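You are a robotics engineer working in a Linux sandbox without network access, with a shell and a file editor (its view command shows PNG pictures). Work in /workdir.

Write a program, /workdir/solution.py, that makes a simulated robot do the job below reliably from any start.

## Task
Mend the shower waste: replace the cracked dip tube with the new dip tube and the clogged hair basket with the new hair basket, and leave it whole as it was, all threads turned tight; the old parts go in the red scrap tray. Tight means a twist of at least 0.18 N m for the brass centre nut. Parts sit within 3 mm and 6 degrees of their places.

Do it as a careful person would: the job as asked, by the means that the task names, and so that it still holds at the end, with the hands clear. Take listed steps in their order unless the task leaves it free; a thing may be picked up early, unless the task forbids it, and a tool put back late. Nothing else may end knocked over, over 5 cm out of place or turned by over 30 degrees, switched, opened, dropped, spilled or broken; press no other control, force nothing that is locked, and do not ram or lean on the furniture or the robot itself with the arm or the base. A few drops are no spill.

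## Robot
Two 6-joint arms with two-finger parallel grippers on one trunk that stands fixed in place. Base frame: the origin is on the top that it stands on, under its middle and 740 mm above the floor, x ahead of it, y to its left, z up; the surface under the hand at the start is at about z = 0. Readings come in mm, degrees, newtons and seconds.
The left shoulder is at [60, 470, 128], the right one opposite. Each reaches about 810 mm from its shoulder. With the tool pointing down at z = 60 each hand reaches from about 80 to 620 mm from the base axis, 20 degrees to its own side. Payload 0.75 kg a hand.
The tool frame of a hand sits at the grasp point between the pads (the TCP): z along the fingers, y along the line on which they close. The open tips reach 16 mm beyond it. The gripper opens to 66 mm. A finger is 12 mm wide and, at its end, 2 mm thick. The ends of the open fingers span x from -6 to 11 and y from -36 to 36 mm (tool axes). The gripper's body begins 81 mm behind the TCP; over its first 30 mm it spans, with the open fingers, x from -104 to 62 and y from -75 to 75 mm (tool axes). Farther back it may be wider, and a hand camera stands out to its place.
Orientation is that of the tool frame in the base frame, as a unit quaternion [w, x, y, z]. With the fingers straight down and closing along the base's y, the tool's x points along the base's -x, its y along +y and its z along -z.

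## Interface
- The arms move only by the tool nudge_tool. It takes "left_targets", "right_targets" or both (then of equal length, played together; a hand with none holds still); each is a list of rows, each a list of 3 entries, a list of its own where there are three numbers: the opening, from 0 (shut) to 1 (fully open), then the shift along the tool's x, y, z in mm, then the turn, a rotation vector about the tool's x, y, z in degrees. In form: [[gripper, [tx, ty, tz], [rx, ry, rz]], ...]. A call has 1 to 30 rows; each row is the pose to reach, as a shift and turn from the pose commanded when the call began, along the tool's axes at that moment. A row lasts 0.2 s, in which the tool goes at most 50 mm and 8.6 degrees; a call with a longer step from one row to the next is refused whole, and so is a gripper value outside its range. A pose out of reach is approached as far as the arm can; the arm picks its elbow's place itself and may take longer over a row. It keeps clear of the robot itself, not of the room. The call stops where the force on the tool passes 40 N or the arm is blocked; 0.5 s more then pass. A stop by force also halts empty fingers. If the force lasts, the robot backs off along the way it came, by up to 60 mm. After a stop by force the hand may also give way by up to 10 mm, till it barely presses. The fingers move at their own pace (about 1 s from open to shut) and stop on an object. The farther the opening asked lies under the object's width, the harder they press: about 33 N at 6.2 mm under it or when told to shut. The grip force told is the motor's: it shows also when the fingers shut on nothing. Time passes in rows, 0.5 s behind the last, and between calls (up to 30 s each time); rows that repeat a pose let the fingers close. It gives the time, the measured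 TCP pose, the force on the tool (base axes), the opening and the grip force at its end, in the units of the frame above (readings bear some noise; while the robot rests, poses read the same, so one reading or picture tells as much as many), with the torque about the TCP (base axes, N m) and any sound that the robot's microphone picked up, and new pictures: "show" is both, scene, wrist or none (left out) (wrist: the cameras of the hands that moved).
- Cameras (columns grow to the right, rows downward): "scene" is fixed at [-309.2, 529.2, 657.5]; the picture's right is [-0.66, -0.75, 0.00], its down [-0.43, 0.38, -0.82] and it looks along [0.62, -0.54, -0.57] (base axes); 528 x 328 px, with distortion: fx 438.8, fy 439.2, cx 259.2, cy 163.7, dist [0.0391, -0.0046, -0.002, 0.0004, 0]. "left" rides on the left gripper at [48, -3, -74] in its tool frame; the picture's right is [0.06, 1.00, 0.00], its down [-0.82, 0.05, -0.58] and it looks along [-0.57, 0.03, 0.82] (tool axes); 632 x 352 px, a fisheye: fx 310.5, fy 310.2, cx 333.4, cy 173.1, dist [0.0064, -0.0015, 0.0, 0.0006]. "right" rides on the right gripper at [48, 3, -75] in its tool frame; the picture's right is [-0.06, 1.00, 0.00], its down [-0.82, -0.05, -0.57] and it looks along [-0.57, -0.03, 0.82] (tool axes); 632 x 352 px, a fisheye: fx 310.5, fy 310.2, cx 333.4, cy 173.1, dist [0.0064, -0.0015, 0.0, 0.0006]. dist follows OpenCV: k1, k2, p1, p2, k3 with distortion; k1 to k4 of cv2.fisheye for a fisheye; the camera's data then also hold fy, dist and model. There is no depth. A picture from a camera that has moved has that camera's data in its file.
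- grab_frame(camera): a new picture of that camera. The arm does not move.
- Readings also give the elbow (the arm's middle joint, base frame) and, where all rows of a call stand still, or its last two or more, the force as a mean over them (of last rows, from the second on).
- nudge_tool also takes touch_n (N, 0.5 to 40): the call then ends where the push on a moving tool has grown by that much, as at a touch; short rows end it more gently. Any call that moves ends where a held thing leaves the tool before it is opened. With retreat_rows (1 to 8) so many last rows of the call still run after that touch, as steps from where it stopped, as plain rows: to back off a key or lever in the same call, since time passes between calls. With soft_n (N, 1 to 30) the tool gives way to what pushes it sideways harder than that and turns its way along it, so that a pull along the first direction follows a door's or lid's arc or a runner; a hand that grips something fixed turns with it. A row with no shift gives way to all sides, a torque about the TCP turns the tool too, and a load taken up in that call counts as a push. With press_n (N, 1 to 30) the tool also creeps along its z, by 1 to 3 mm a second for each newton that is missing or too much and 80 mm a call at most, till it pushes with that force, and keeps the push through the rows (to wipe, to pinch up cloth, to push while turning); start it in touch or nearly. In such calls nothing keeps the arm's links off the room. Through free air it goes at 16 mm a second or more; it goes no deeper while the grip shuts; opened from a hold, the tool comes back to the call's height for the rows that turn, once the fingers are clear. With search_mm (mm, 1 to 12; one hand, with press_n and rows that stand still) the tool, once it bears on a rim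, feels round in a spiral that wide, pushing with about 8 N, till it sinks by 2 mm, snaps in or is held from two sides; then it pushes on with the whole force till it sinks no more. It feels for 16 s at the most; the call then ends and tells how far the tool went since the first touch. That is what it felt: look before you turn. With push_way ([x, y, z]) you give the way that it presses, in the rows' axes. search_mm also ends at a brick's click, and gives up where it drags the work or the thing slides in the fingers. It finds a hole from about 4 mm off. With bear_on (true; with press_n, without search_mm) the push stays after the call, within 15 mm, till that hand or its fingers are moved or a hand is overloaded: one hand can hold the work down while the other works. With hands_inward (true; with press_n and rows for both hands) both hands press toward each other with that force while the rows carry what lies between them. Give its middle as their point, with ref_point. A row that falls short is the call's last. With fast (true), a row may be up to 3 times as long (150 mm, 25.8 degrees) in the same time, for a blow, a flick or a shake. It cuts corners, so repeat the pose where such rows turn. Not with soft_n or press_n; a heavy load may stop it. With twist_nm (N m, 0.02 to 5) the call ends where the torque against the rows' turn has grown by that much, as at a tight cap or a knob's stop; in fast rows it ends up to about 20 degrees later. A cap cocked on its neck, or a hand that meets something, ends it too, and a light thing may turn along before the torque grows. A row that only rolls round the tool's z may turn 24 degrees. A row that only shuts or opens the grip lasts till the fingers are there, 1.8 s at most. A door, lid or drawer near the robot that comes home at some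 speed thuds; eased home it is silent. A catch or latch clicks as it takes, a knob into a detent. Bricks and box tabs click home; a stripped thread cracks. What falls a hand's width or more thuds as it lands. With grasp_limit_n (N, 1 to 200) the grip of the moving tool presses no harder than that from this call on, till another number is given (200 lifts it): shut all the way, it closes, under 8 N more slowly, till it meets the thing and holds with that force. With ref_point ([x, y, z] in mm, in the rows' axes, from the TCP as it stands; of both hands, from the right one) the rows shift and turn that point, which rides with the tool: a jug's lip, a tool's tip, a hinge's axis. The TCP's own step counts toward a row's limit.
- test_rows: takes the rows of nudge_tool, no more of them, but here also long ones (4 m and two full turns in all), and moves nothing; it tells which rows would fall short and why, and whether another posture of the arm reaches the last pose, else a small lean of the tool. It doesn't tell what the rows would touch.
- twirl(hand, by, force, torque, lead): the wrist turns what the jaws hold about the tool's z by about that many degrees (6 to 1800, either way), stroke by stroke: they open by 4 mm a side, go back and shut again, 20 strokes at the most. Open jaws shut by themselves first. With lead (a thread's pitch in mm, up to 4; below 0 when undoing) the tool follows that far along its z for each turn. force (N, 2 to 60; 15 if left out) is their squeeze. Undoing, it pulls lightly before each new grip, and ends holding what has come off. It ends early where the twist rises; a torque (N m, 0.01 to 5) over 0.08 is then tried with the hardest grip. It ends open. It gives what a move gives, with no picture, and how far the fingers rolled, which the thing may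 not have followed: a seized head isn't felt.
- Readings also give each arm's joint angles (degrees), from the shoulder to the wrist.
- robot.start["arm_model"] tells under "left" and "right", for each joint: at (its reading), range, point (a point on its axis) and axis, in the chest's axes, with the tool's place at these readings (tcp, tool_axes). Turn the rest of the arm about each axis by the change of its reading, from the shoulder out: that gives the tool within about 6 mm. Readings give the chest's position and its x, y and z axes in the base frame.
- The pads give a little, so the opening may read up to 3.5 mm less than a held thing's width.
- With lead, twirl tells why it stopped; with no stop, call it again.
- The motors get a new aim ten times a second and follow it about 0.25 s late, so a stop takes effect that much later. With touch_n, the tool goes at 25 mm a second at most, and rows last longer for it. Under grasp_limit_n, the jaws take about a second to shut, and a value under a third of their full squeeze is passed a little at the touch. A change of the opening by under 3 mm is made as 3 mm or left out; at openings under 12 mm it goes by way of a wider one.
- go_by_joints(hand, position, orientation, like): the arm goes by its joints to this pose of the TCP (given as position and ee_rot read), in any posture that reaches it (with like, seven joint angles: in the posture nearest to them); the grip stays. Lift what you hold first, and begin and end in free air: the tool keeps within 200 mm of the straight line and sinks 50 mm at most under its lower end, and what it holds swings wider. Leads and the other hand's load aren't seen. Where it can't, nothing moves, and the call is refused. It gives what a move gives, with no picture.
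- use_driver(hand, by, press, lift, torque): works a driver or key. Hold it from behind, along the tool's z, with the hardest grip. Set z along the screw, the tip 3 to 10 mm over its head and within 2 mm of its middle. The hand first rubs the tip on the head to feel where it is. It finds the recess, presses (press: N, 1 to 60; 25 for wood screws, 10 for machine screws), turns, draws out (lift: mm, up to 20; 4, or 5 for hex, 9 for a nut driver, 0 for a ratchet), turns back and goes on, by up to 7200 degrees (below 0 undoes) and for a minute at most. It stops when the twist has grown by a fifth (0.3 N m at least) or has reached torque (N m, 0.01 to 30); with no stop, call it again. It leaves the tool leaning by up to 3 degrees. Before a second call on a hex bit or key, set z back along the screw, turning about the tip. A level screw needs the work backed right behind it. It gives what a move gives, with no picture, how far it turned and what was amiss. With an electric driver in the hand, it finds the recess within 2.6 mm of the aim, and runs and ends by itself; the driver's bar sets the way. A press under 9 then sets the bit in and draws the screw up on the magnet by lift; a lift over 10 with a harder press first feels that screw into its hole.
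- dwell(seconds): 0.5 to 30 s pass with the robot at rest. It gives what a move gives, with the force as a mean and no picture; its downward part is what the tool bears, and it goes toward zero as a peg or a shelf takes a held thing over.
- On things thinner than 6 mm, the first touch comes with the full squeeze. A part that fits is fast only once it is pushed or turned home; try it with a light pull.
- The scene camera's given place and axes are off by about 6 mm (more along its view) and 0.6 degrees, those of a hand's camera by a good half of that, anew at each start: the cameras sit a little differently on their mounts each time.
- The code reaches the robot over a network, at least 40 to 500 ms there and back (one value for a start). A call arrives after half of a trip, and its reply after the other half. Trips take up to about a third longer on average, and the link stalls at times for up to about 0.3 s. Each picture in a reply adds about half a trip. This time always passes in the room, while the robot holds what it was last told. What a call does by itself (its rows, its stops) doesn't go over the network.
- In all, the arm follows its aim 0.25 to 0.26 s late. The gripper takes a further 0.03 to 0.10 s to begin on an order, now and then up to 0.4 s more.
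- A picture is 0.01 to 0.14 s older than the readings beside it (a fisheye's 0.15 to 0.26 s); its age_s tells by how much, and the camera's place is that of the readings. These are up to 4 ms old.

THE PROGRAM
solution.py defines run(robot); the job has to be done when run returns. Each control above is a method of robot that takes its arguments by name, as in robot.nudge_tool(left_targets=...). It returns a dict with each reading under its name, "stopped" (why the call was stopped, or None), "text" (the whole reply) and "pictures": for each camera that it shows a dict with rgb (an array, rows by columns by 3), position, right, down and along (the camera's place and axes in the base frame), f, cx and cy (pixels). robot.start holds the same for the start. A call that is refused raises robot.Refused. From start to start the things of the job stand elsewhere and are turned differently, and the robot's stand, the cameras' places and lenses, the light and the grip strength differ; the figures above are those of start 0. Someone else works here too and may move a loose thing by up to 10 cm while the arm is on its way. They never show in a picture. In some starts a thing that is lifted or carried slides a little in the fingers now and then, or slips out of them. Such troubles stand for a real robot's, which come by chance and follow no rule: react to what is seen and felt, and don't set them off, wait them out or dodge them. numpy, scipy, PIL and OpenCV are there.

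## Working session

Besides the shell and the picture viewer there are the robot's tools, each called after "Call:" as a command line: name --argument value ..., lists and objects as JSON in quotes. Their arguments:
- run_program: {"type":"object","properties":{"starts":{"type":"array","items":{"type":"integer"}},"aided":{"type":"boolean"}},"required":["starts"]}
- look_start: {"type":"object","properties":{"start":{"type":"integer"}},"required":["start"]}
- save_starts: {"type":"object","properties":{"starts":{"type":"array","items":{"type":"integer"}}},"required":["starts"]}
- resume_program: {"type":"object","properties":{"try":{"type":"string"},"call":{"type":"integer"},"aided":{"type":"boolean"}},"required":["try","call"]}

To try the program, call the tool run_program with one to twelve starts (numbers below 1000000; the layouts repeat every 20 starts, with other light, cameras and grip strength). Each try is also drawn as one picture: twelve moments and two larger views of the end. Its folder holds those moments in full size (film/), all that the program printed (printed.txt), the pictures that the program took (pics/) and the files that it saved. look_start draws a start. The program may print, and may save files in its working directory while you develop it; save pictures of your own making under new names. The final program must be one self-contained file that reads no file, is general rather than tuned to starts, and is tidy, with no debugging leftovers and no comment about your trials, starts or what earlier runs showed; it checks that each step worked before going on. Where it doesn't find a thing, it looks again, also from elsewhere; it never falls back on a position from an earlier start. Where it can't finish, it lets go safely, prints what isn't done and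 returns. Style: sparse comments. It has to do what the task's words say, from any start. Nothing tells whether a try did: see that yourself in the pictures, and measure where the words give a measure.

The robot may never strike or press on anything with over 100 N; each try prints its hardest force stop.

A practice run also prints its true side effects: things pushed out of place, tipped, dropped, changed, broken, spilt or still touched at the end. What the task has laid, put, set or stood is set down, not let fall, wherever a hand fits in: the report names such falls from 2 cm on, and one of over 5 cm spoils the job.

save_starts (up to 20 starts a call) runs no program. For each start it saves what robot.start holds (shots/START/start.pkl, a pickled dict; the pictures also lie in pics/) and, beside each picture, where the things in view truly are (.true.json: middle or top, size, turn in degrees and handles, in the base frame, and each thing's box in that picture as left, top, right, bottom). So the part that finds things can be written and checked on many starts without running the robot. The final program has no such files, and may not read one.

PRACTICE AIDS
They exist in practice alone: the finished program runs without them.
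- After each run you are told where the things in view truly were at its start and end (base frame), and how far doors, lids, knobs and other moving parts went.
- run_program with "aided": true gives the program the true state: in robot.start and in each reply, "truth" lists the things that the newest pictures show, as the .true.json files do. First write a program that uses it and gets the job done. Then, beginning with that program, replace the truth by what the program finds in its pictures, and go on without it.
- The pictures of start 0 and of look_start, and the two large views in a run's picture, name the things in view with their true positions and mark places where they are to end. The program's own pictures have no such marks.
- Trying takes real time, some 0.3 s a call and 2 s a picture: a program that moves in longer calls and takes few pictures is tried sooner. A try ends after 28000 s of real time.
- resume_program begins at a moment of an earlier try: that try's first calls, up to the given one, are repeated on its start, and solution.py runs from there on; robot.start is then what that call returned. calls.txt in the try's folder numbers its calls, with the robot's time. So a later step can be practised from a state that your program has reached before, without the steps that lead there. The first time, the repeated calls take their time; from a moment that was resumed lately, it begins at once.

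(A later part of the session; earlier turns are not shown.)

Call:
run_program --starts '[0,7]'

```text
start 0: the program ran to its end; ended at 533 s after 398 calls; force stops 0; side effects: none; picture: runs/009_start0/film.png
truly, at the start (base frame, mm): shower waste body middle [285.0, -32.0, 45.0], turned -95.0 degrees; new dip tube middle [269.0, 302.0, 28.0], turned -171.0 degrees; new hair basket middle [263.0, 166.0, 19.0], turned -88.0 degrees; chrome waste cover middle [275.0, -31.0, 90.0], turned -95.0 degrees; cracked dip tube middle [275.0, -31.0, 42.0], turned -95.0 degrees; red scrap tray top [252.0, -283.0, 4.0], turned -108.0 degrees; waste spares tray middle [275.0, 235.0, 19.0], turned -90.0 degrees; red scrap tray middle [252.0, -283.0, 14.0], turned -108.0 degrees; shower waste leaflet middle [533.0, -51.0, 133.0], turned -90.0 degrees
truly, at the end (base frame, mm): shower waste body middle [285.0, -32.0, 45.0], turned -95.0 degrees; new dip tube middle [269.0, 302.0, 28.0], turned -171.0 degrees; new hair basket middle [263.0, 166.0, 19.0], turned -88.0 degrees; chrome waste cover middle [275.0, -31.0, 90.0], turned -95.0 degrees; cracked dip tube middle [275.0, -31.0, 42.0], turned -95.0 degrees; red scrap tray top [252.0, -283.0, 4.0], turned -108.0 degrees; red scrap tray middle [252.0, -283.0, 14.0], turned -108.0 degrees; waste spares tray middle [275.0, 235.0, 19.0], turned -90.0 degrees; shower waste leaflet middle [533.0, -51.0, 133.0], turned -90.0 degrees; thread tape reel middle [412.0, 557.0, 23.0], turned -90.0 degrees; thread tape reel middle [410.0, 560.0, 8.0], turned -90.0 degrees
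, -0.04, 0.0]
left_width: 66.0
left_gripper_force: 0.1
left_joint angles: [42.1, -18.7, 0.0, 105.3, -0.1, 94.1, 41.9]
left_elbow: [31.1, 497.1, 431.2]
right_position: [246.4, -48.9, 158.0]
right_ee_rot: [-0.006, -0.005, 1.0, -0.012]
right_force: [-3.4, -6.0, -2.6]
right_wrist_torque: [-0.12, 0.05, 0.01]
right_width: 66.0
right_gripper_force: 0.0
right_joint angles: [66.1, 21.9, 0.0, 73.1, 0.1, 86.6, 65.5]
right_elbow: [127.8, -316.9, 384.1]
chest position: [-0.2, -0.0, 128.1]
chest axes: [[1.0, 0.0, 0.0], [0.0, 1.0, 0.0], [0.0, 0.0, 1.0]]
 187.3 right move want [248.6 -45.7 170. ] at [248.3 -46.9 165.7] rv [-1.6   0.92 -0.23] F [-0.9 -2.9 -1.9] T [0.15, -0.1, 0.01] w 66.0 0.1 None
 188.7 right move want [290.  10. 170.] at [289.2  10.4 175.5] rv [-1.26  0.57 -0.11] F [-3.9 -9.1 -4. ] T [0.1, 0.05, 0.01] w 66.0 0.0 None
time_s: 189.9
left_position: [249.8, 300.3, 250.2]
left_ee_rot: [-0.003, 0.001, 1.0, 0.005]
left_force: [-0.2, 0.0, 0.4]
left_wrist_torque: [0.04, 0.0, 0.0]
left_width: 66.0
left_gripper_force: 0.1
left_joint angles: [41.9, -19.2, 0.0, 105.6, -0.2, 94.3, 41.8]
left_elbow: [27.9, 497.8, 431.0]
right_position: [214.8, 50.9, 136.8]
right_ee_rot: [-0.002, -0.006, 1.0, -0.007]
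right_force: [0.6, 1.8, 2.1]
right_wrist_torque: [-0.12, 0.02, 0.03]
right_width: 66.0
right_gripper_force: 0.1
right_joint angles: [73.4, 42.8, 0.0, 41.6, 0.0, 96.3, 72.7]
right_elbow: [131.2, -233.0, 308.0]
chest position: [-0.2, -0.0, 128.1]
chest axes: [[1.0, 0.0, 0.0], [0.0, 1.0, 0.0], [0.0, 0.0, 1.0]]
 360.6 right move want [219.2  48.8 170. ] at [219.5  49.2 168.7] rv [-1.38  0.34 -0.34] F [ -3.6 -10.   -2.8] T [0.13, -0.06, -0.01] w 66.0 0.0 None
 362.8 right move want [ 200. -150.  170.] at [ 201.8 -148.2  168.1] rv [-1.38  0.57  0.  ] F [2.2 4.3 1.6] T [-0.1, 0.04, 0.03] w 66.0 0.0 None
time_s: 364.0
left_position: [249.8, 300.3, 250.2]
left_ee_rot: [-0.003, 0.002, 1.0, 0.005]
left_force: [-0.9, 0.4, 0.1]
left_wrist_torque: [-0.01, -0.01, -0.02]
left_width: 66.0
left_gripper_force: 0.1
left_joint angles: [41.9, -19.2, 0.0, 105.6, -0.2, 94.3, 41.7]
left_elbow: [27.9, 497.8, 431.0]
right_position: [200.2, -150.4, 100.1]
right_ee_rot: [-0.002, -0.001, 1.0, -0.003]
right_force: [0.6, 0.2, 1.6]
right_wrist_torque: [-0.12, 0.05, 0.02]
right_width: 66.0
right_gripper_force: 0.0
right_joint angles: [66.3, 3.4, 0.0, 111.0, 0.0, 66.0, 66.1]
right_elbow: [91.1, -398.9, 424.0]
chest position: [-0.2, -0.0, 128.1]
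chest axes: [[1.0, 0.0, 0.0], [0.0, 1.0, 0.0], [0.0, 0.0, 1.0]]

start 7: the program ran to its end; ended at 461 s after 398 calls; force stops 0; side effects: none; picture: runs/009_start7/film.png
truly, at the start (base frame, mm): shower waste body middle [275.0, -14.0, 45.0], turned -49.0 degrees; new dip tube middle [317.0, 215.0, 30.0], turned -91.0 degrees; new hair basket middle [199.0, 250.0, 19.0], turned -39.0 degrees; chrome waste cover middle [268.0, -20.0, 90.0], turned -49.0 degrees; cracked dip tube middle [268.0, -20.0, 42.0], turned -49.0 degrees; clogged hair basket middle [268.0, -20.0, 60.0], turned -49.0 degrees; red scrap tray top [252.0, -265.0, 4.0], turned -92.0 degrees; waste spares tray middle [272.0, 235.0, 19.0], turned -91.0 degrees; shower waste leaflet middle [522.0, -66.0, 133.0], turned -89.0 degrees; red scrap tray middle [252.0, -265.0, 14.0], turned -92.0 degrees
truly, at the end (base frame, mm): shower waste body middle [275.0, -14.0, 45.0], turned -49.0 degrees; new dip tube middle [317.0, 215.0, 30.0], turned -91.0 degrees; new hair basket middle [199.0, 250.0, 19.0], turned -39.0 degrees; chrome waste cover middle [268.0, -20.0, 90.0], turned -49.0 degrees; cracked dip tube middle [268.0, -20.0, 42.0], turned -49.0 degrees; red scrap tray top [252.0, -265.0, 4.0], turned -92.0 degrees; red scrap tray middle [252.0, -265.0, 14.0], turned -92.0 degrees; waste spares tray middle [272.0, 235.0, 19.0], turned -91.0 degrees; shower waste leaflet middle [522.0, -66.0, 133.0], turned -89.0 degrees; thread tape reel middle [412.0, 557.0, 23.0], turned -90.0 degrees; thread tape reel middle [410.0, 560.0, 8.0], turned -90.0 degrees
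t_torque: [-0.07, -0.05, 0.04]
left_width: 66.0
left_gripper_force: 0.1
left_joint angles: [41.9, -18.6, 0.0, 105.3, -0.1, 94.1, 41.7]
left_elbow: [31.0, 496.2, 431.1]
right_position: [247.9, -44.8, 163.0]
right_ee_rot: [0.0, -0.006, 1.0, -0.003]
right_force: [0.4, 0.2, 1.6]
right_wrist_torque: [-0.1, 0.07, -0.01]
right_width: 66.0
right_gripper_force: 0.1
right_joint angles: [66.2, 21.8, 0.0, 72.3, -0.1, 86.2, 65.5]
right_elbow: [127.1, -317.1, 383.8]
chest position: [0.1, -0.1, 128.1]
chest axes: [[1.0, 0.0, 0.0], [0.0, 1.0, 0.0], [0.0, 0.0, 1.0]]
 157.6 right move want [249.6 -45.8 170. ] at [249.5 -46.6 166.9] rv [-1.38  0.69 -0.34] F [-1.9 -3.2 -1.1] T [0.08, -0.11, 0.02] w 66.0 0.1 None
 158.8 right move want [290.  10. 170.] at [288.5  10.1 174.9] rv [-1.03  0.46 -0.23] F [-4.2 -8.3 -2.8] T [0.06, -0.11, -0.01] w 66.0 0.0 None
time_s: 159.8
left_position: [250.3, 301.0, 250.5]
left_ee_rot: [-0.003, 0.0, 1.0, 0.004]
left_force: [0.0, -0.2, 0.4]
left_wrist_torque: [0.0, 0.02, -0.04]
left_width: 66.0
left_gripper_force: 0.0
left_joint angles: [41.7, -19.3, 0.0, 105.6, -0.1, 94.3, 41.6]
left_elbow: [28.0, 498.0, 431.0]
right_position: [215.8, 50.3, 136.7]
right_ee_rot: [-0.003, -0.005, 1.0, -0.005]
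right_force: [0.6, 1.9, 2.1]
right_wrist_torque: [-0.12, -0.06, 0.03]
right_width: 66.0
right_gripper_force: 0.2
right_joint angles: [73.3, 42.5, 0.0, 42.2, 0.2, 95.9, 72.6]
right_elbow: [131.0, -234.2, 308.9]
chest position: [0.1, -0.1, 128.1]
chest axes: [[1.0, 0.0, 0.0], [0.0, 1.0, 0.0], [0.0, 0.0, 1.0]]
 309.2 right move want [218.9  48.5 170. ] at [219.   48.7 173.7] rv [-1.15  0.23 -0.11] F [-3.6 -8.5 -3. ] T [0.06, -0.06, -0.01] w 66.0 0.0 None
 311.3 right move want [ 200. -150.  170.] at [ 201.2 -149.   164.5] rv [-1.6   0.46 -0.11] F [1.5 4.7 0.5] T [-0.1, 0.03, 0.0] w 66.0 0.1 None
time_s: 312.4
left_position: [250.3, 301.0, 250.5]
left_ee_rot: [-0.003, 0.001, 1.0, 0.004]
left_force: [-1.0, 0.4, 0.3]
left_wrist_torque: [0.03, 0.02, 0.03]
left_width: 66.0
left_gripper_force: 0.1
left_joint angles: [41.7, -19.3, 0.0, 105.6, -0.1, 94.3, 41.6]
left_elbow: [28.0, 498.0, 431.0]
right_position: [200.3, -151.3, 99.3]
right_ee_rot: [0.0, 0.0, 1.0, -0.004]
right_force: [1.6, 0.2, 1.5]
right_wrist_torque: [-0.1, 0.03, 0.02]
right_width: 66.0
right_gripper_force: 0.1
right_joint angles: [66.3, 3.4, 0.0, 111.2, -0.1, 65.9, 66.4]
right_elbow: [91.1, -398.9, 424.2]
chest position: [0.1, -0.1, 128.1]
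chest axes: [[1.0, 0.0, 0.0], [0.0, 1.0, 0.0], [0.0, 0.0, 1.0]]
```

```bash
cd /workdir; ls; ls src dev runs; cat src/a_head.py; cat src/b_vision.py
```

```text
dev
pics
runs
shots
solution.py
src
start0
dev:
base.py
cam.py
crop.py
e1.py
e2.py
e3.py
e4.py
e5.py
e6.py
e7.py
e8.py
fing.py
geo.py
mont.py
vis.py

runs:
002_start0
003_start0
004_start0
005_start0
006_start0
007_start0
008_start0
009_start0
009_start7

src:
a_head.py
b_vision.py
"""Mends a shower waste: takes it apart, swaps the dip tube and the hair basket, and builds it up again.

All parts are round, so they are found by fitting their circular edges to the hand cameras' pictures.
Each arm works in the frame of its own readings, in which it also measures which way is up.
"""
import cv2
import numpy as np
from scipy.spatial.transform import Rotation

UP = np.array([0.0, 0.0, 1.0])


def unit(v):
    v = np.asarray(v, float)
    return v / np.linalg.norm(v)


def norm(v):
    return float(np.linalg.norm(v))


def angle(a, b):
    return float(np.degrees(np.arccos(np.clip(unit(a) @ unit(b), -1, 1))))


def turn(vector):
    return Rotation.from_rotvec(vector, degrees=True).as_matrix()


def turn_of(matrix):
    return Rotation.from_matrix(matrix).as_rotvec(degrees=True)


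def swing(a, b):
    """The least rotation that takes direction a to b."""
    c = np.cross(a, b)
    return turn(unit(c) * angle(a, b)) if norm(c) > 1e-9 else np.eye(3)


def frame(z, y):
    z = unit(z)
    y = unit(y - z * (y @ z))
    return np.column_stack([np.cross(y, z), y, z])


def heading(degrees):
    return np.array([np.cos(np.radians(degrees)), np.sin(np.radians(degrees)), 0.0])


def bearing(v):
    return float(np.degrees(np.arctan2(v[1], v[0])))


def down(yaw, up=UP):
    """Fingers down, the hand camera looking toward the given bearing."""
    return frame(-up, heading(yaw + 90))


class Shape:
    """A round part: edges (radius, height, +1 if lighter inside, -1 if outside, else 0) and solids (r0, r1, z0, z1)."""

    def __init__(self, edges, solids):
        self.edges, self.solids = edges, solids
        self.radius = max(s[1] for s in solids)
        self.height = max(s[3] for s in solids)

    def carrying(self, other, z, seen=True):
        edges = [(r, h + z, s) for r, h, s in other.edges] if seen else []
        return Shape(self.edges + edges, self.solids + [(a, b, c + z, d + z) for a, b, c, d in other.solids])


BODY = Shape([(66, 74.5, 0), (66, 68.6, 0), (54.4, 0, 0)],
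             [(50.2, 66, 68.6, 74.5), (50.2, 54.4, 0, 68.6), (0, 54.4, 0, 4), (0, 4, 4, 89)])
TUBE = Shape([(49.5, 37, 1), (24, 48, 1), (20.3, 48, -1)], [(20.3, 49.5, 34, 37), (20.3, 24, 0, 48)])
BASKET = Shape([(24.5, 30, 0), (16.7, 30, -1), (8, 30, 1), (4.3, 30, -1), (18.9, 0, 0)],
               [(16.7, 24.5, 21, 30), (16.7, 18.9, 0, 21), (4.3, 8, 0, 30)])
OLD_BASKET = Shape([(24.5, 30, 0), (16.7, 30, -1), (24.5, 21, 0)], [(0, 24.5, 21, 30), (0, 18.9, 0, 21)])
NUT = Shape([(13.4, 14, 0), (13.4, 0, 0), (4.6, 14, -1)], [(0, 13.4, 0, 14)])
COVER = Shape([(58, 27.1, 0), (58, 7.7, 0), (10.8, 45.3, 0)],
              [(0, 58, 25.8, 27.1), (0, 30, 27, 30), (0, 58, 7.7, 9), (0, 48, 0, 7.7), (0, 10.8, 27, 45.3)])


class Pose:
    """Where a round part is: the middle of its foot, its axis, and how well it was seen."""

    def __init__(self, foot, axis=UP, score=0.0, seen=0.0):
        self.foot, self.axis, self.score, self.seen = np.array(foot, float), unit(axis), score, seen

    def at(self, height):
        return self.foot + self.axis * height

    def raised(self, height):
        return Pose(self.at(height), self.axis)

    def offset(self, point):
        """How far a point lies beside the axis, and how far along it."""
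        along = float((point - self.foot) @ self.axis)
        return norm(point - self.at(along)), along


def hidden(points, eye, shape, pose, margin=-0.3):
    """Which points the shape's solids hide from the eye."""
    axes = swing(UP, pose.axis)
    p, e = (points - pose.foot) @ axes, (eye - pose.foot) @ axes
    d = e - p
    dz = np.where(abs(d[:, 2]) < 1e-6, 1e-6, d[:, 2])
    nearest = -(p[:, :2] * d[:, :2]).sum(1) / np.maximum((d[:, :2] ** 2).sum(1), 1e-9)
    out = np.zeros(len(p), bool)
    for r0, r1, z0, z1 in shape.solids:
        t = np.clip(np.sort([(z0 - margin - p[:, 2]) / dz, (z1 + margin - p[:, 2]) / dz], axis=0), 0, 1)
        r = [np.linalg.norm(p[:, :2] + d[:, :2] * k[:, None], axis=1) for k in (t[0], t[1], np.clip(nearest, *t))]
        out |= (t[1] > t[0]) & (r[2] < r1 + margin) & (np.maximum(r[0], r[1]) > r0 - margin)
    return out


def sample(image, uv):
    flat = uv.reshape(-1, uv.shape[-2], 2).astype(np.float32)
    out = cv2.remap(image, flat[..., 0], flat[..., 1], cv2.INTER_LINEAR, borderMode=cv2.BORDER_REPLICATE)
    return out.reshape(uv.shape[:-1] + image.shape[2:])


class View:
    """A picture of a hand camera; mount is the camera's shift and turn against its given place, in its own axes."""

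    def __init__(self, picture, mount):
        self.rgb = picture['rgb']
        given = Rotation.from_matrix(np.array([picture[k] for k in ('right', 'down', 'along')]).T).as_matrix()
        self.eye = np.array(picture['position'], float) + given @ mount[:3]
        self.axes = given @ turn(mount[3:])
        self.focal = np.array([picture['f'], picture['fy']])
        self.middle = np.array([picture['cx'], picture['cy']])
        self.dist = picture['dist']
        self.free = np.ones(self.rgb.shape[:2], np.uint8)
        self.free[:3] = self.free[-3:] = self.free[:, :3] = self.free[:, -3:] = 0
        lab = cv2.cvtColor(self.rgb.astype(np.float32) / 255, cv2.COLOR_RGB2Lab)
        self.lab = np.dstack([cv2.GaussianBlur(lab[..., k], (0, 0), s) for k, s in enumerate((0.7, 1.0, 1.0))])
        self.maps = {}

    def pixels(self, q):
        r = np.maximum(np.hypot(q[..., 0], q[..., 1]), 1e-9)
        t = np.minimum(np.arctan2(r, q[..., 2]), 1.5)
        k, t2 = self.dist, t * t
        bent = t * (1 + t2 * (k[0] + t2 * (k[1] + t2 * (k[2] + t2 * k[3]))))
        return q[..., :2] * (bent / r)[..., None] * self.focal + self.middle

    def project(self, points):
        return self.pixels((points - self.eye) @ self.axes)

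    def index(self, uv):
        h, w = self.free.shape
        return np.clip(uv[..., 1] + 0.5, 0, h - 1).astype(int), np.clip(uv[..., 0] + 0.5, 0, w - 1).astype(int)

    def block(self, outline):
        cv2.fillPoly(self.free, [np.round(self.project(outline)).astype(np.int32)], 0)

    def edge_maps(self, blur):
        """Edge strength for 16 directions: either way, and getting darker along the direction."""
        if blur not in self.maps:
            gx, gy = (cv2.Sobel(self.lab, cv2.CV_32F, k, 1 - k, scale=0.25) for k in (1, 0))
            total = (gx * gx + gy * gy).sum(2) + 1e-3
            disc = cv2.getStructuringElement(cv2.MORPH_ELLIPSE, (2 * blur + 1, 2 * blur + 1))
            maps = np.zeros((32,) + self.free.shape, np.float32)
            for k in range(8):
                g = gx * float(np.cos(k * np.pi / 8)) + gy * float(np.sin(k * np.pi / 8))
                power = (g * g).sum(2)
                strength = power / (power + 16) * (power / total) ** 2
                for slot, part in ((k, strength), (16 + k, strength * (g[..., 0] < 0)), (24 + k, strength * (g[..., 0] > 0))):
                    maps[slot] = np.where(self.free, cv2.GaussianBlur(cv2.dilate(part, disc), (0, 0), 0.5 * blur), 0.25)
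                maps[8 + k] = maps[k]
            self.maps[blur] = maps
        return self.maps[blur]

    def outline(self, shape, pose, others=(), pitch=3.0):
        """Unhidden points of the shape's edges in its own axes, with their normals in the picture and their signs."""
        axes, scale = swing(UP, pose.axis), self.focal[0] / norm(pose.at(shape.height / 2) - self.eye)
        points, tangents, signs = [], [], []
        for r, z, sign in shape.edges:
            a = np.linspace(0, 2 * np.pi, int(np.clip(2 * np.pi * r * scale / pitch, 10, 450 / pitch)), endpoint=False)
            points.append(np.column_stack([r * np.cos(a), r * np.sin(a), np.full(len(a), z)]))
            tangents.append(np.column_stack([-np.sin(a), np.cos(a), 0 * a]))
            signs.append(np.full(len(a), sign))
        points, tangents, signs = np.vstack(points), np.vstack(tangents), np.concatenate(signs)
        world = pose.foot + points @ axes.T
        keep = ~hidden(world, self.eye, shape, pose)
        for other, where in others:
            keep &= ~hidden(world, self.eye, other, where, 1.5)
        t = self.project(world + 0.1 * tangents @ axes.T) - self.project(world)
        normals = np.column_stack([-t[:, 1], t[:, 0]]) / np.maximum(np.linalg.norm(t, axis=1), 1e-9)[:, None]
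        return points[keep], normals[keep], signs[keep]

    def candidates(self, shape, pose, spread, depth, others=(), count=3):
        """The best matches of the outline on a grid of places round the pose."""
        points, normals, signs = self.outline(shape, pose, others, 7.0)
        if len(points) < 8:
            return []
        ray = pose.at(shape.height) - self.eye
        blur = 2 if spread * self.focal[0] / norm(ray) > 20 else 1
        step = norm(ray) / self.focal[0] * (blur + 1)
        n, m = int(np.ceil(spread / step)), int(np.ceil(depth / (step * norm(ray) / shape.radius / 1.5)))
        grid = np.mgrid[-n:n + 1, -n:n + 1, -m:m + 1].reshape(3, -1).T * [step, step, depth / max(m, 1)]
        shifts = grid * [1, 1, 0] + grid[:, 2:] * ray / max(abs(ray[2]), 0.5 * norm(ray))
        sector = np.round(np.arctan2(normals[:, 1], normals[:, 0]) / (np.pi / 8)).astype(int)
        slot = np.where(signs == 0, sector % 16, 16 + (sector + 8 * (signs < 0)) % 16)
        q = ((pose.foot + points @ swing(UP, pose.axis).T - self.eye) @ self.axes).astype(np.float32)
        rows, cols = self.index(self.pixels(q + (shifts @ self.axes).astype(np.float32)[:, None]))
        scores = self.edge_maps(blur)[slot, rows, cols].mean(1)
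        found = []
        for _ in range(count):
            k = scores.argmax()
            found.append(Pose(pose.foot + shifts[k], pose.axis, float(scores[k])))
            scores[(abs(grid - grid[k]) <= [1.5 * step, 1.5 * step, 1.01 * depth / max(m, 1)]).all(1)] = 0
        return found

    def snap(self, uv, normals, signs, span):
        """How far along its normal the likeliest edge lies from each point, and its strength from 0 to 1."""
        s = np.arange(-span - 1.5, span + 1.6, 0.5)
        lab = sample(self.lab, uv[:, None] + normals[:, None] * s[:, None])
        g, s = lab[:, 4:] - lab[:, :-4], s[2:-2]
        size = np.linalg.norm(g, axis=2) * (g[..., 0] * signs[:, None] <= 0)
        left, mid, right = size[:, :-2], size[:, 1:-1], size[:, 2:]
        worth = mid / (mid + 8) * (mid >= left) * (mid >= right) * np.exp(-0.5 * (s[1:-1] / span) ** 2)
        i, k = np.arange(len(uv)), worth.argmax(1)
        a, b, c = left[i, k], mid[i, k], right[i, k]
        fine = 0.25 * (c - a) / np.maximum(2 * b - a - c, 1e-3)
        return s[1:-1][k] + np.clip(fine, -0.25, 0.25), b * b / (b * b + 9) * (worth[i, k] > 0)

    def refine(self, shape, pose, prior, lean, depth, others=(), spans=(5, 4, 3, 2.5, 2, 1.5, 1.5)):
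        """Draws the outline onto the picture's edges; lean and depth tell how far the prior may be off."""
        foot, axis, half = pose.foot, pose.axis, shape.height
        for span in spans:
            points, normals, signs = self.outline(shape, Pose(foot, axis), others)
            total, axes = len(points), swing(UP, axis)
            arms = (points - UP * half) @ axes.T
            world = foot + axis * half + arms
            keep = self.free[self.index(self.project(world))] > 0
            if keep.sum() < 15:
                return Pose(foot, axis)
            arms, world, normals, signs = arms[keep], world[keep], normals[keep], signs[keep]
            uv = self.project(world)
            gap, strength = self.snap(uv, normals, signs, span)
            pull = np.column_stack([((self.project(world + 0.1 * e) - uv) * normals).sum(1) * 10 for e in np.eye(3)])
            jacobian = np.column_stack([pull, np.cross(arms, pull) @ axes[:, :2] * np.pi / 180])
            stiff = np.array([1e-3, 1e-3, 4 / depth ** 2, 4 / lean ** 2, 4 / lean ** 2])
            back = np.r_[prior.at(half) - foot - axis * half, turn_of(swing(axis, prior.axis)) @ axes[:, :2]]
            x = np.zeros(5)
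            for width in (span, span / 2, span / 3, span / 3):
                w = strength / (1 + ((gap - jacobian @ x) / width) ** 2) ** 2
                x = np.linalg.solve(jacobian.T @ (jacobian * w[:, None]) + np.diag(stiff), jacobian.T @ (w * gap) + stiff * back)
            top = foot + axis * half + x[:3]
            axis = turn(axes[:, :2] @ x[3:]) @ axis
            foot = top - axis * half
        hits = strength * np.exp(-0.5 * ((gap - jacobian @ x) / 0.7) ** 2)
        return Pose(foot, axis, float(hits.sum() / (len(hits) + 8)), len(hits) / total)

    def fit(self, shape, prior, spread=12.0, depth=8.0, lean=3.0, others=(), tries=4):
        """The best pose of the shape within about spread of the prior; a wide area is searched tile by tile."""
        n = max(0, int(np.ceil((spread - 30) / 50)))
        found = []
        for tile in np.mgrid[-n:n + 1, -n:n + 1, 0:1].reshape(3, -1).T * 50.0:
            if norm(tile) < spread + 30:
                found += self.candidates(shape, Pose(prior.foot + tile, prior.axis), 26 if n else spread, depth, others)
        found = sorted(found, key=lambda p: -p.score)[:tries + n] + [prior]
        fits = [self.refine(shape, p, prior, lean, depth, others) for p in found]
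        return max(fits, key=lambda p: p.score * min(1, p.seen / 0.4))

    def colour(self, pose, radius, height):
        """The median Lab colour on a circle of the part."""
        a = np.linspace(0, 2 * np.pi, 60)
        ring = np.column_stack([radius * np.cos(a), radius * np.sin(a), np.full(60, height)])
        at = self.index(self.project(pose.foot + ring @ swing(UP, pose.axis).T))
        free = self.free[at] > 0
        return np.median(self.lab[at][free], axis=0) if free.sum() > 5 else np.zeros(3)


FINGER = np.array([[-8.74, 0, -25], [-1.86, 0, 16.6], [8.63, 0, 16.6], [16.0, 6.6, -12]])
FINGER_SHADOW = np.array([[-19, -1, -75], [-10, -1, -25], [-2.8, -1, 17.6], [9.6, -1, 17.6], [17, 6, -10], [23, 12, -30],
                          [27, 30, -38], [27, 70, -40], [-5, 70, -75]])


def finger_points(outline, width, side, steps):
    points = np.vstack([a + (b - a) * t[:, None] for a, b, t in zip(outline, outline[1:], steps)])
    return (points + [0, width / 2, 0]) * [1, side, 1]


def finger_mount(view, position, axes, width):
    """How the camera really sits on the hand, from the outline of the open fingers; with the share of it that matched."""
    steps = [np.linspace(0, 0.95, 16), np.linspace(0.2, 0.8, 8), np.linspace(0.1, 1, 16)]
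    ends = [np.vstack([finger_points(FINGER, width, s, [t + d for t in steps]) for s in (1, -1)]) for d in (0, 0.01)]
    q, ahead = ((position + p @ axes.T - view.eye) @ view.axes for p in ends)

    def seen(x, points=q):
        return view.pixels((points - x[:3]) @ turn(x[3:]))

    t = seen(np.zeros(6), ahead) - seen(np.zeros(6))
    normals = np.column_stack([t[:, 1], -t[:, 0]]) / np.linalg.norm(t, axis=1)[:, None] * np.repeat([1, -1], 40)[:, None]
    light = np.log(cv2.GaussianBlur(view.rgb.max(2).astype(np.float32), (0, 0), 0.7) + 10)
    grid = np.mgrid[-7:7.1:0.7, -7:7.1:0.7, -21:21.1:1.5].reshape(3, -1).T
    uv = view.pixels(q - grid[:, None])
    contrast = np.clip(sample(light, uv + 2.5 * normals) - sample(light, uv - 2.5 * normals), -0.6, 0.6)
    x = np.r_[grid[contrast.mean(1).argmax()], 0, 0, 0]
    stiff = np.array([0.01, 0.01, 0.01, 3, 3, 3])
    for span in (5, 3, 2, 1.5, 1.5):
        uv = seen(x)
        gap, strength = view.snap(uv, normals, np.full(len(uv), -1), span)
        jacobian = np.column_stack([((seen(x + 0.01 * e) - uv) * normals).sum(1) * 100 for e in np.eye(6)])
        w = strength / (1 + (2 * gap / span) ** 2)
        x += np.linalg.solve(jacobian.T @ (jacobian * w[:, None]) + np.diag(stiff), jacobian.T @ (w * gap) - stiff * x)
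    return x, float(np.mean((abs(gap) < 0.8) & (strength > 0.3)))


def mask_fingers(view, position, axes, width):
    steps = [np.linspace(0, 1, 6)] * len(FINGER_SHADOW)
    for side in (1, -1):
        view.block(position + finger_points(FINGER_SHADOW, width, side, steps) @ axes.T)
```

```bash
cd /workdir; cat dev/base.py; cat dev/e8.py; cat dev/vis.py; cat dev/mont.py
```

```text
import numpy as np, cv2, pickle, time
from scipy.spatial.transform import Rotation as Rot
np.set_printoptions(precision=2, suppress=True, linewidth=160)
DOWN = np.diag([-1., 1., -1.])
def rz(d): return Rot.from_euler('z', d, degrees=True).as_matrix()
def ry(d): return Rot.from_euler('y', d, degrees=True).as_matrix()
def rx(d): return Rot.from_euler('x', d, degrees=True).as_matrix()
LOG = []
class Arm:
    def __init__(s, robot, name):
        s.r, s.n, s.grip = robot, name, 1.0
        s.take(robot.start)
    def take(s, d):
        s.d = d
        s.p = np.array(d[s.n + '_position'], float)
        q = d[s.n + '_ee_rot']
        s.R = Rot.from_quat([q[1], q[2], q[3], q[0]]).as_matrix()
        s.w = d[s.n + '_width']
        s.F = np.array(d[s.n + '_force'])
        return d
    def rows(s, rows, **kw):
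        return s.take(s.r.nudge_tool(**{s.n + '_targets': rows}, **kw))
    def move(s, p=None, R=None, grip=None, step=30., hold=0, **kw):
        if grip is not None: s.grip = grip
        dp = s.R.T @ (np.array(p, float) - s.p) if p is not None else np.zeros(3)
        rv = Rot.from_matrix(s.R.T @ R).as_rotvec(degrees=True) if R is not None else np.zeros(3)
        n = int(max(1, np.ceil(np.linalg.norm(dp) / step), np.ceil(np.linalg.norm(rv) / 7)))
        rows = [[s.grip, (dp * k / n).tolist(), (rv * k / n).tolist()] for k in range(1, n + 1)]
        d = s.rows(rows + rows[-1:] * hold, **kw)
        s.say('move', p)
        return d
    def say(s, tag, p=None):
        print(f"{s.d['time_s']:6.1f} {s.n} {tag} want", None if p is None else np.array(p, float), 'at', s.p, 'rv', Rot.from_matrix(s.R @ DOWN.T).as_rotvec(degrees=True), 'F', s.F, 'T', s.d[s.n + '_wrist_torque'], 'w', s.w, s.d[s.n + '_gripper_force'], s.d['stopped'])
    def snap(s, tag, cam=None):
        d = s.r.grab_frame(camera=cam or s.n)
        LOG.append((tag, d))
        pickle.dump(LOG, open('log.pkl', 'wb'))
        return d
def truth(d, name):
    for t in d['truth']:
        if t['name'] == name and 'centre' in t: return t
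def tr(d, *names):
    for t in d.get('truth', []):
        if 'centre' in t and any(n in t['name'] for n in names): print('     T', t['name'], t['centre'], 'yaw', t['yaw'], 'tilt', t['tilt'], t['foot_top_z'])
def settle(A, p, R, n=3, tol=0.7):
    for _ in range(n):
        A.move(p, R)
        if np.linalg.norm(A.p - p) < tol: break
def frame(z, y):
    z = np.array(z, float); z /= np.linalg.norm(z); y = np.array(y, float); y -= z * (y @ z); y /= np.linalg.norm(y)
    return np.c_[np.cross(y, z), y, z]
def rel(A, dp, n=1, hold=1, **kw):
    v = A.R.T @ np.array(dp, float)
    rows = [[A.grip, (v * k / n).tolist(), [0, 0, 0]] for k in range(1, n + 1)]
    d = A.rows(rows + rows[-1:] * hold, **kw); A.say('rel', dp)
    x = [l for l in d['text'].split('\n') if not l.startswith(('time_s', 'left_', 'right_', 'chest', 'left joints', 'right joints'))]
    if x: print('     X', x)
    return d
def run(robot):
    rec = []
    L, R = Arm(robot, 'left'), Arm(robot, 'right')
    L.move([250, 300, 250])
    def keep(d): return {k: v for k, v in d.items() if k not in ('pictures', 'truth')}
    for p0 in ([250, -45, 165], [290, 10, 130], [200, -150, 100]):
        if p0[2] < 150: R.move(R.p * [1, 1, 0] + [0, 0, 170]); R.move([p0[0], p0[1], 170])
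        if p0[2] == 130: p0 = [220, 50, 140]
        d = R.take(robot.go_by_joints(hand='right', position=p0, orientation=[0, 0, 1, 0])); print(d['text'])
        cp, cR = np.array(p0, float), DOWN.copy()
        rec.append((cp.copy(), cR.copy(), keep(d), None))
        rad = np.array([p0[0] - 60, p0[1] + 470, 0.]); rad /= np.linalg.norm(rad); tan = np.cross([0, 0, 1], rad); up = np.array([0, 0, 1.])
        for v, rot in ((up * 2, 0), (rad * 1.5, 0), (tan * 1.5, 0), (tan * .4, 1), (rad * .4, 1), (up * .4, 1)):
            for sg in [1] * 6 + [-1] * 10 + [1] * 4:
                t = cR.T @ v * sg
                row = [1, [0, 0, 0], t.tolist()] if rot else [1, t.tolist(), [0, 0, 0]]
                d = R.rows([row] * 3)
                if rot: cR = cR @ Rot.from_rotvec(t, degrees=True).as_matrix()
                else: cp = cp + v * sg
                pic = robot.grab_frame(camera='right')['pictures']['right'] if p0[0] == 250 and len(rec) % 4 == 0 else None
                rec.append((cp.copy(), cR.copy(), keep(d), pic))
    pickle.dump((robot.start, rec), open('rec.pkl', 'wb'))
import sys,pickle,time,json,glob; sys.path.insert(0,'/workdir/dev')
exec(open('/workdir/src/a_head.py').read()+open('/workdir/src/b_vision.py').read())
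from mont import mont
from cam import draw
np.set_printoptions(precision=2,suppress=True,linewidth=170)
def tool(d,h):
    q=d[h+'_ee_rot']; return np.array(d[h+'_position']),Rotation.from_quat([q[1],q[2],q[3],q[0]]).as_matrix()
def overlay(v,items,sc=2,g=.8,crop=True,mask=True,pad=15):
    im=(255*(v.rgb/255.)**g).astype(np.uint8)
    if mask: im[v.free==0]=im[v.free==0]*.7+np.array([0,0,60])
    im=cv2.resize(im,None,fx=sc,fy=sc,interpolation=cv2.INTER_CUBIC); U=[]
    for (sh,p),col in zip(items,[(255,0,255),(255,255,0),(0,255,255),(255,0,0)]):
        pts,_,_=v.outline(sh,p,pitch=6); uv=v.project(p.foot+pts@swing(UP,p.axis).T); draw(im,uv,col,sc,True); U.append(uv)
    if crop and U:
        U=np.vstack(U); lo=(np.clip(U.min(0)-pad,0,[600,320])*sc).astype(int); hi=(np.maximum(U.max(0)+pad,30)*sc).astype(int); im=im[lo[1]:hi[1],lo[0]:hi[0]]
    return im[::-1,::-1]
import sys, pickle, numpy as np, cv2
def mont(ims, cols, out, scale=1.0, labels=None):
    ims=[cv2.resize(i,None,fx=scale,fy=scale,interpolation=cv2.INTER_CUBIC if scale>1 else cv2.INTER_AREA) if scale!=1 else i.copy() for i in ims]
    h=max(i.shape[0] for i in ims); w=max(i.shape[1] for i in ims)
    rows=(len(ims)+cols-1)//cols
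    W=np.zeros((rows*h,cols*w,3),np.uint8)
    for k,i in enumerate(ims):
        i=np.ascontiguousarray(i)
        if labels: cv2.putText(i,str(labels[k]),(3,14),0,0.5,(255,255,0),1)
        W[k//cols*h:k//cols*h+i.shape[0],k%cols*w:k%cols*w+i.shape[1]]=i
    cv2.imwrite(out,W[...,::-1])
if __name__=='__main__':
    L=pickle.load(open(sys.argv[1]+'/log.pkl','rb'))
    cols=int(sys.argv[2]); sc=float(sys.argv[3]); tags=sys.argv[4:]
    S=[(t,d) for t,d in L if not tags or any(t==g or (g.endswith('*') and t.startswith(g[:-1])) for g in tags)]
    mont([list(d['pictures'].values())[0]['rgb'][::-1,::-1] if 'scene' not in d['pictures'] else d['pictures']['scene']['rgb'] for t,d in S],cols,'/tmp/m.png',sc,[t for t,d in S])
```

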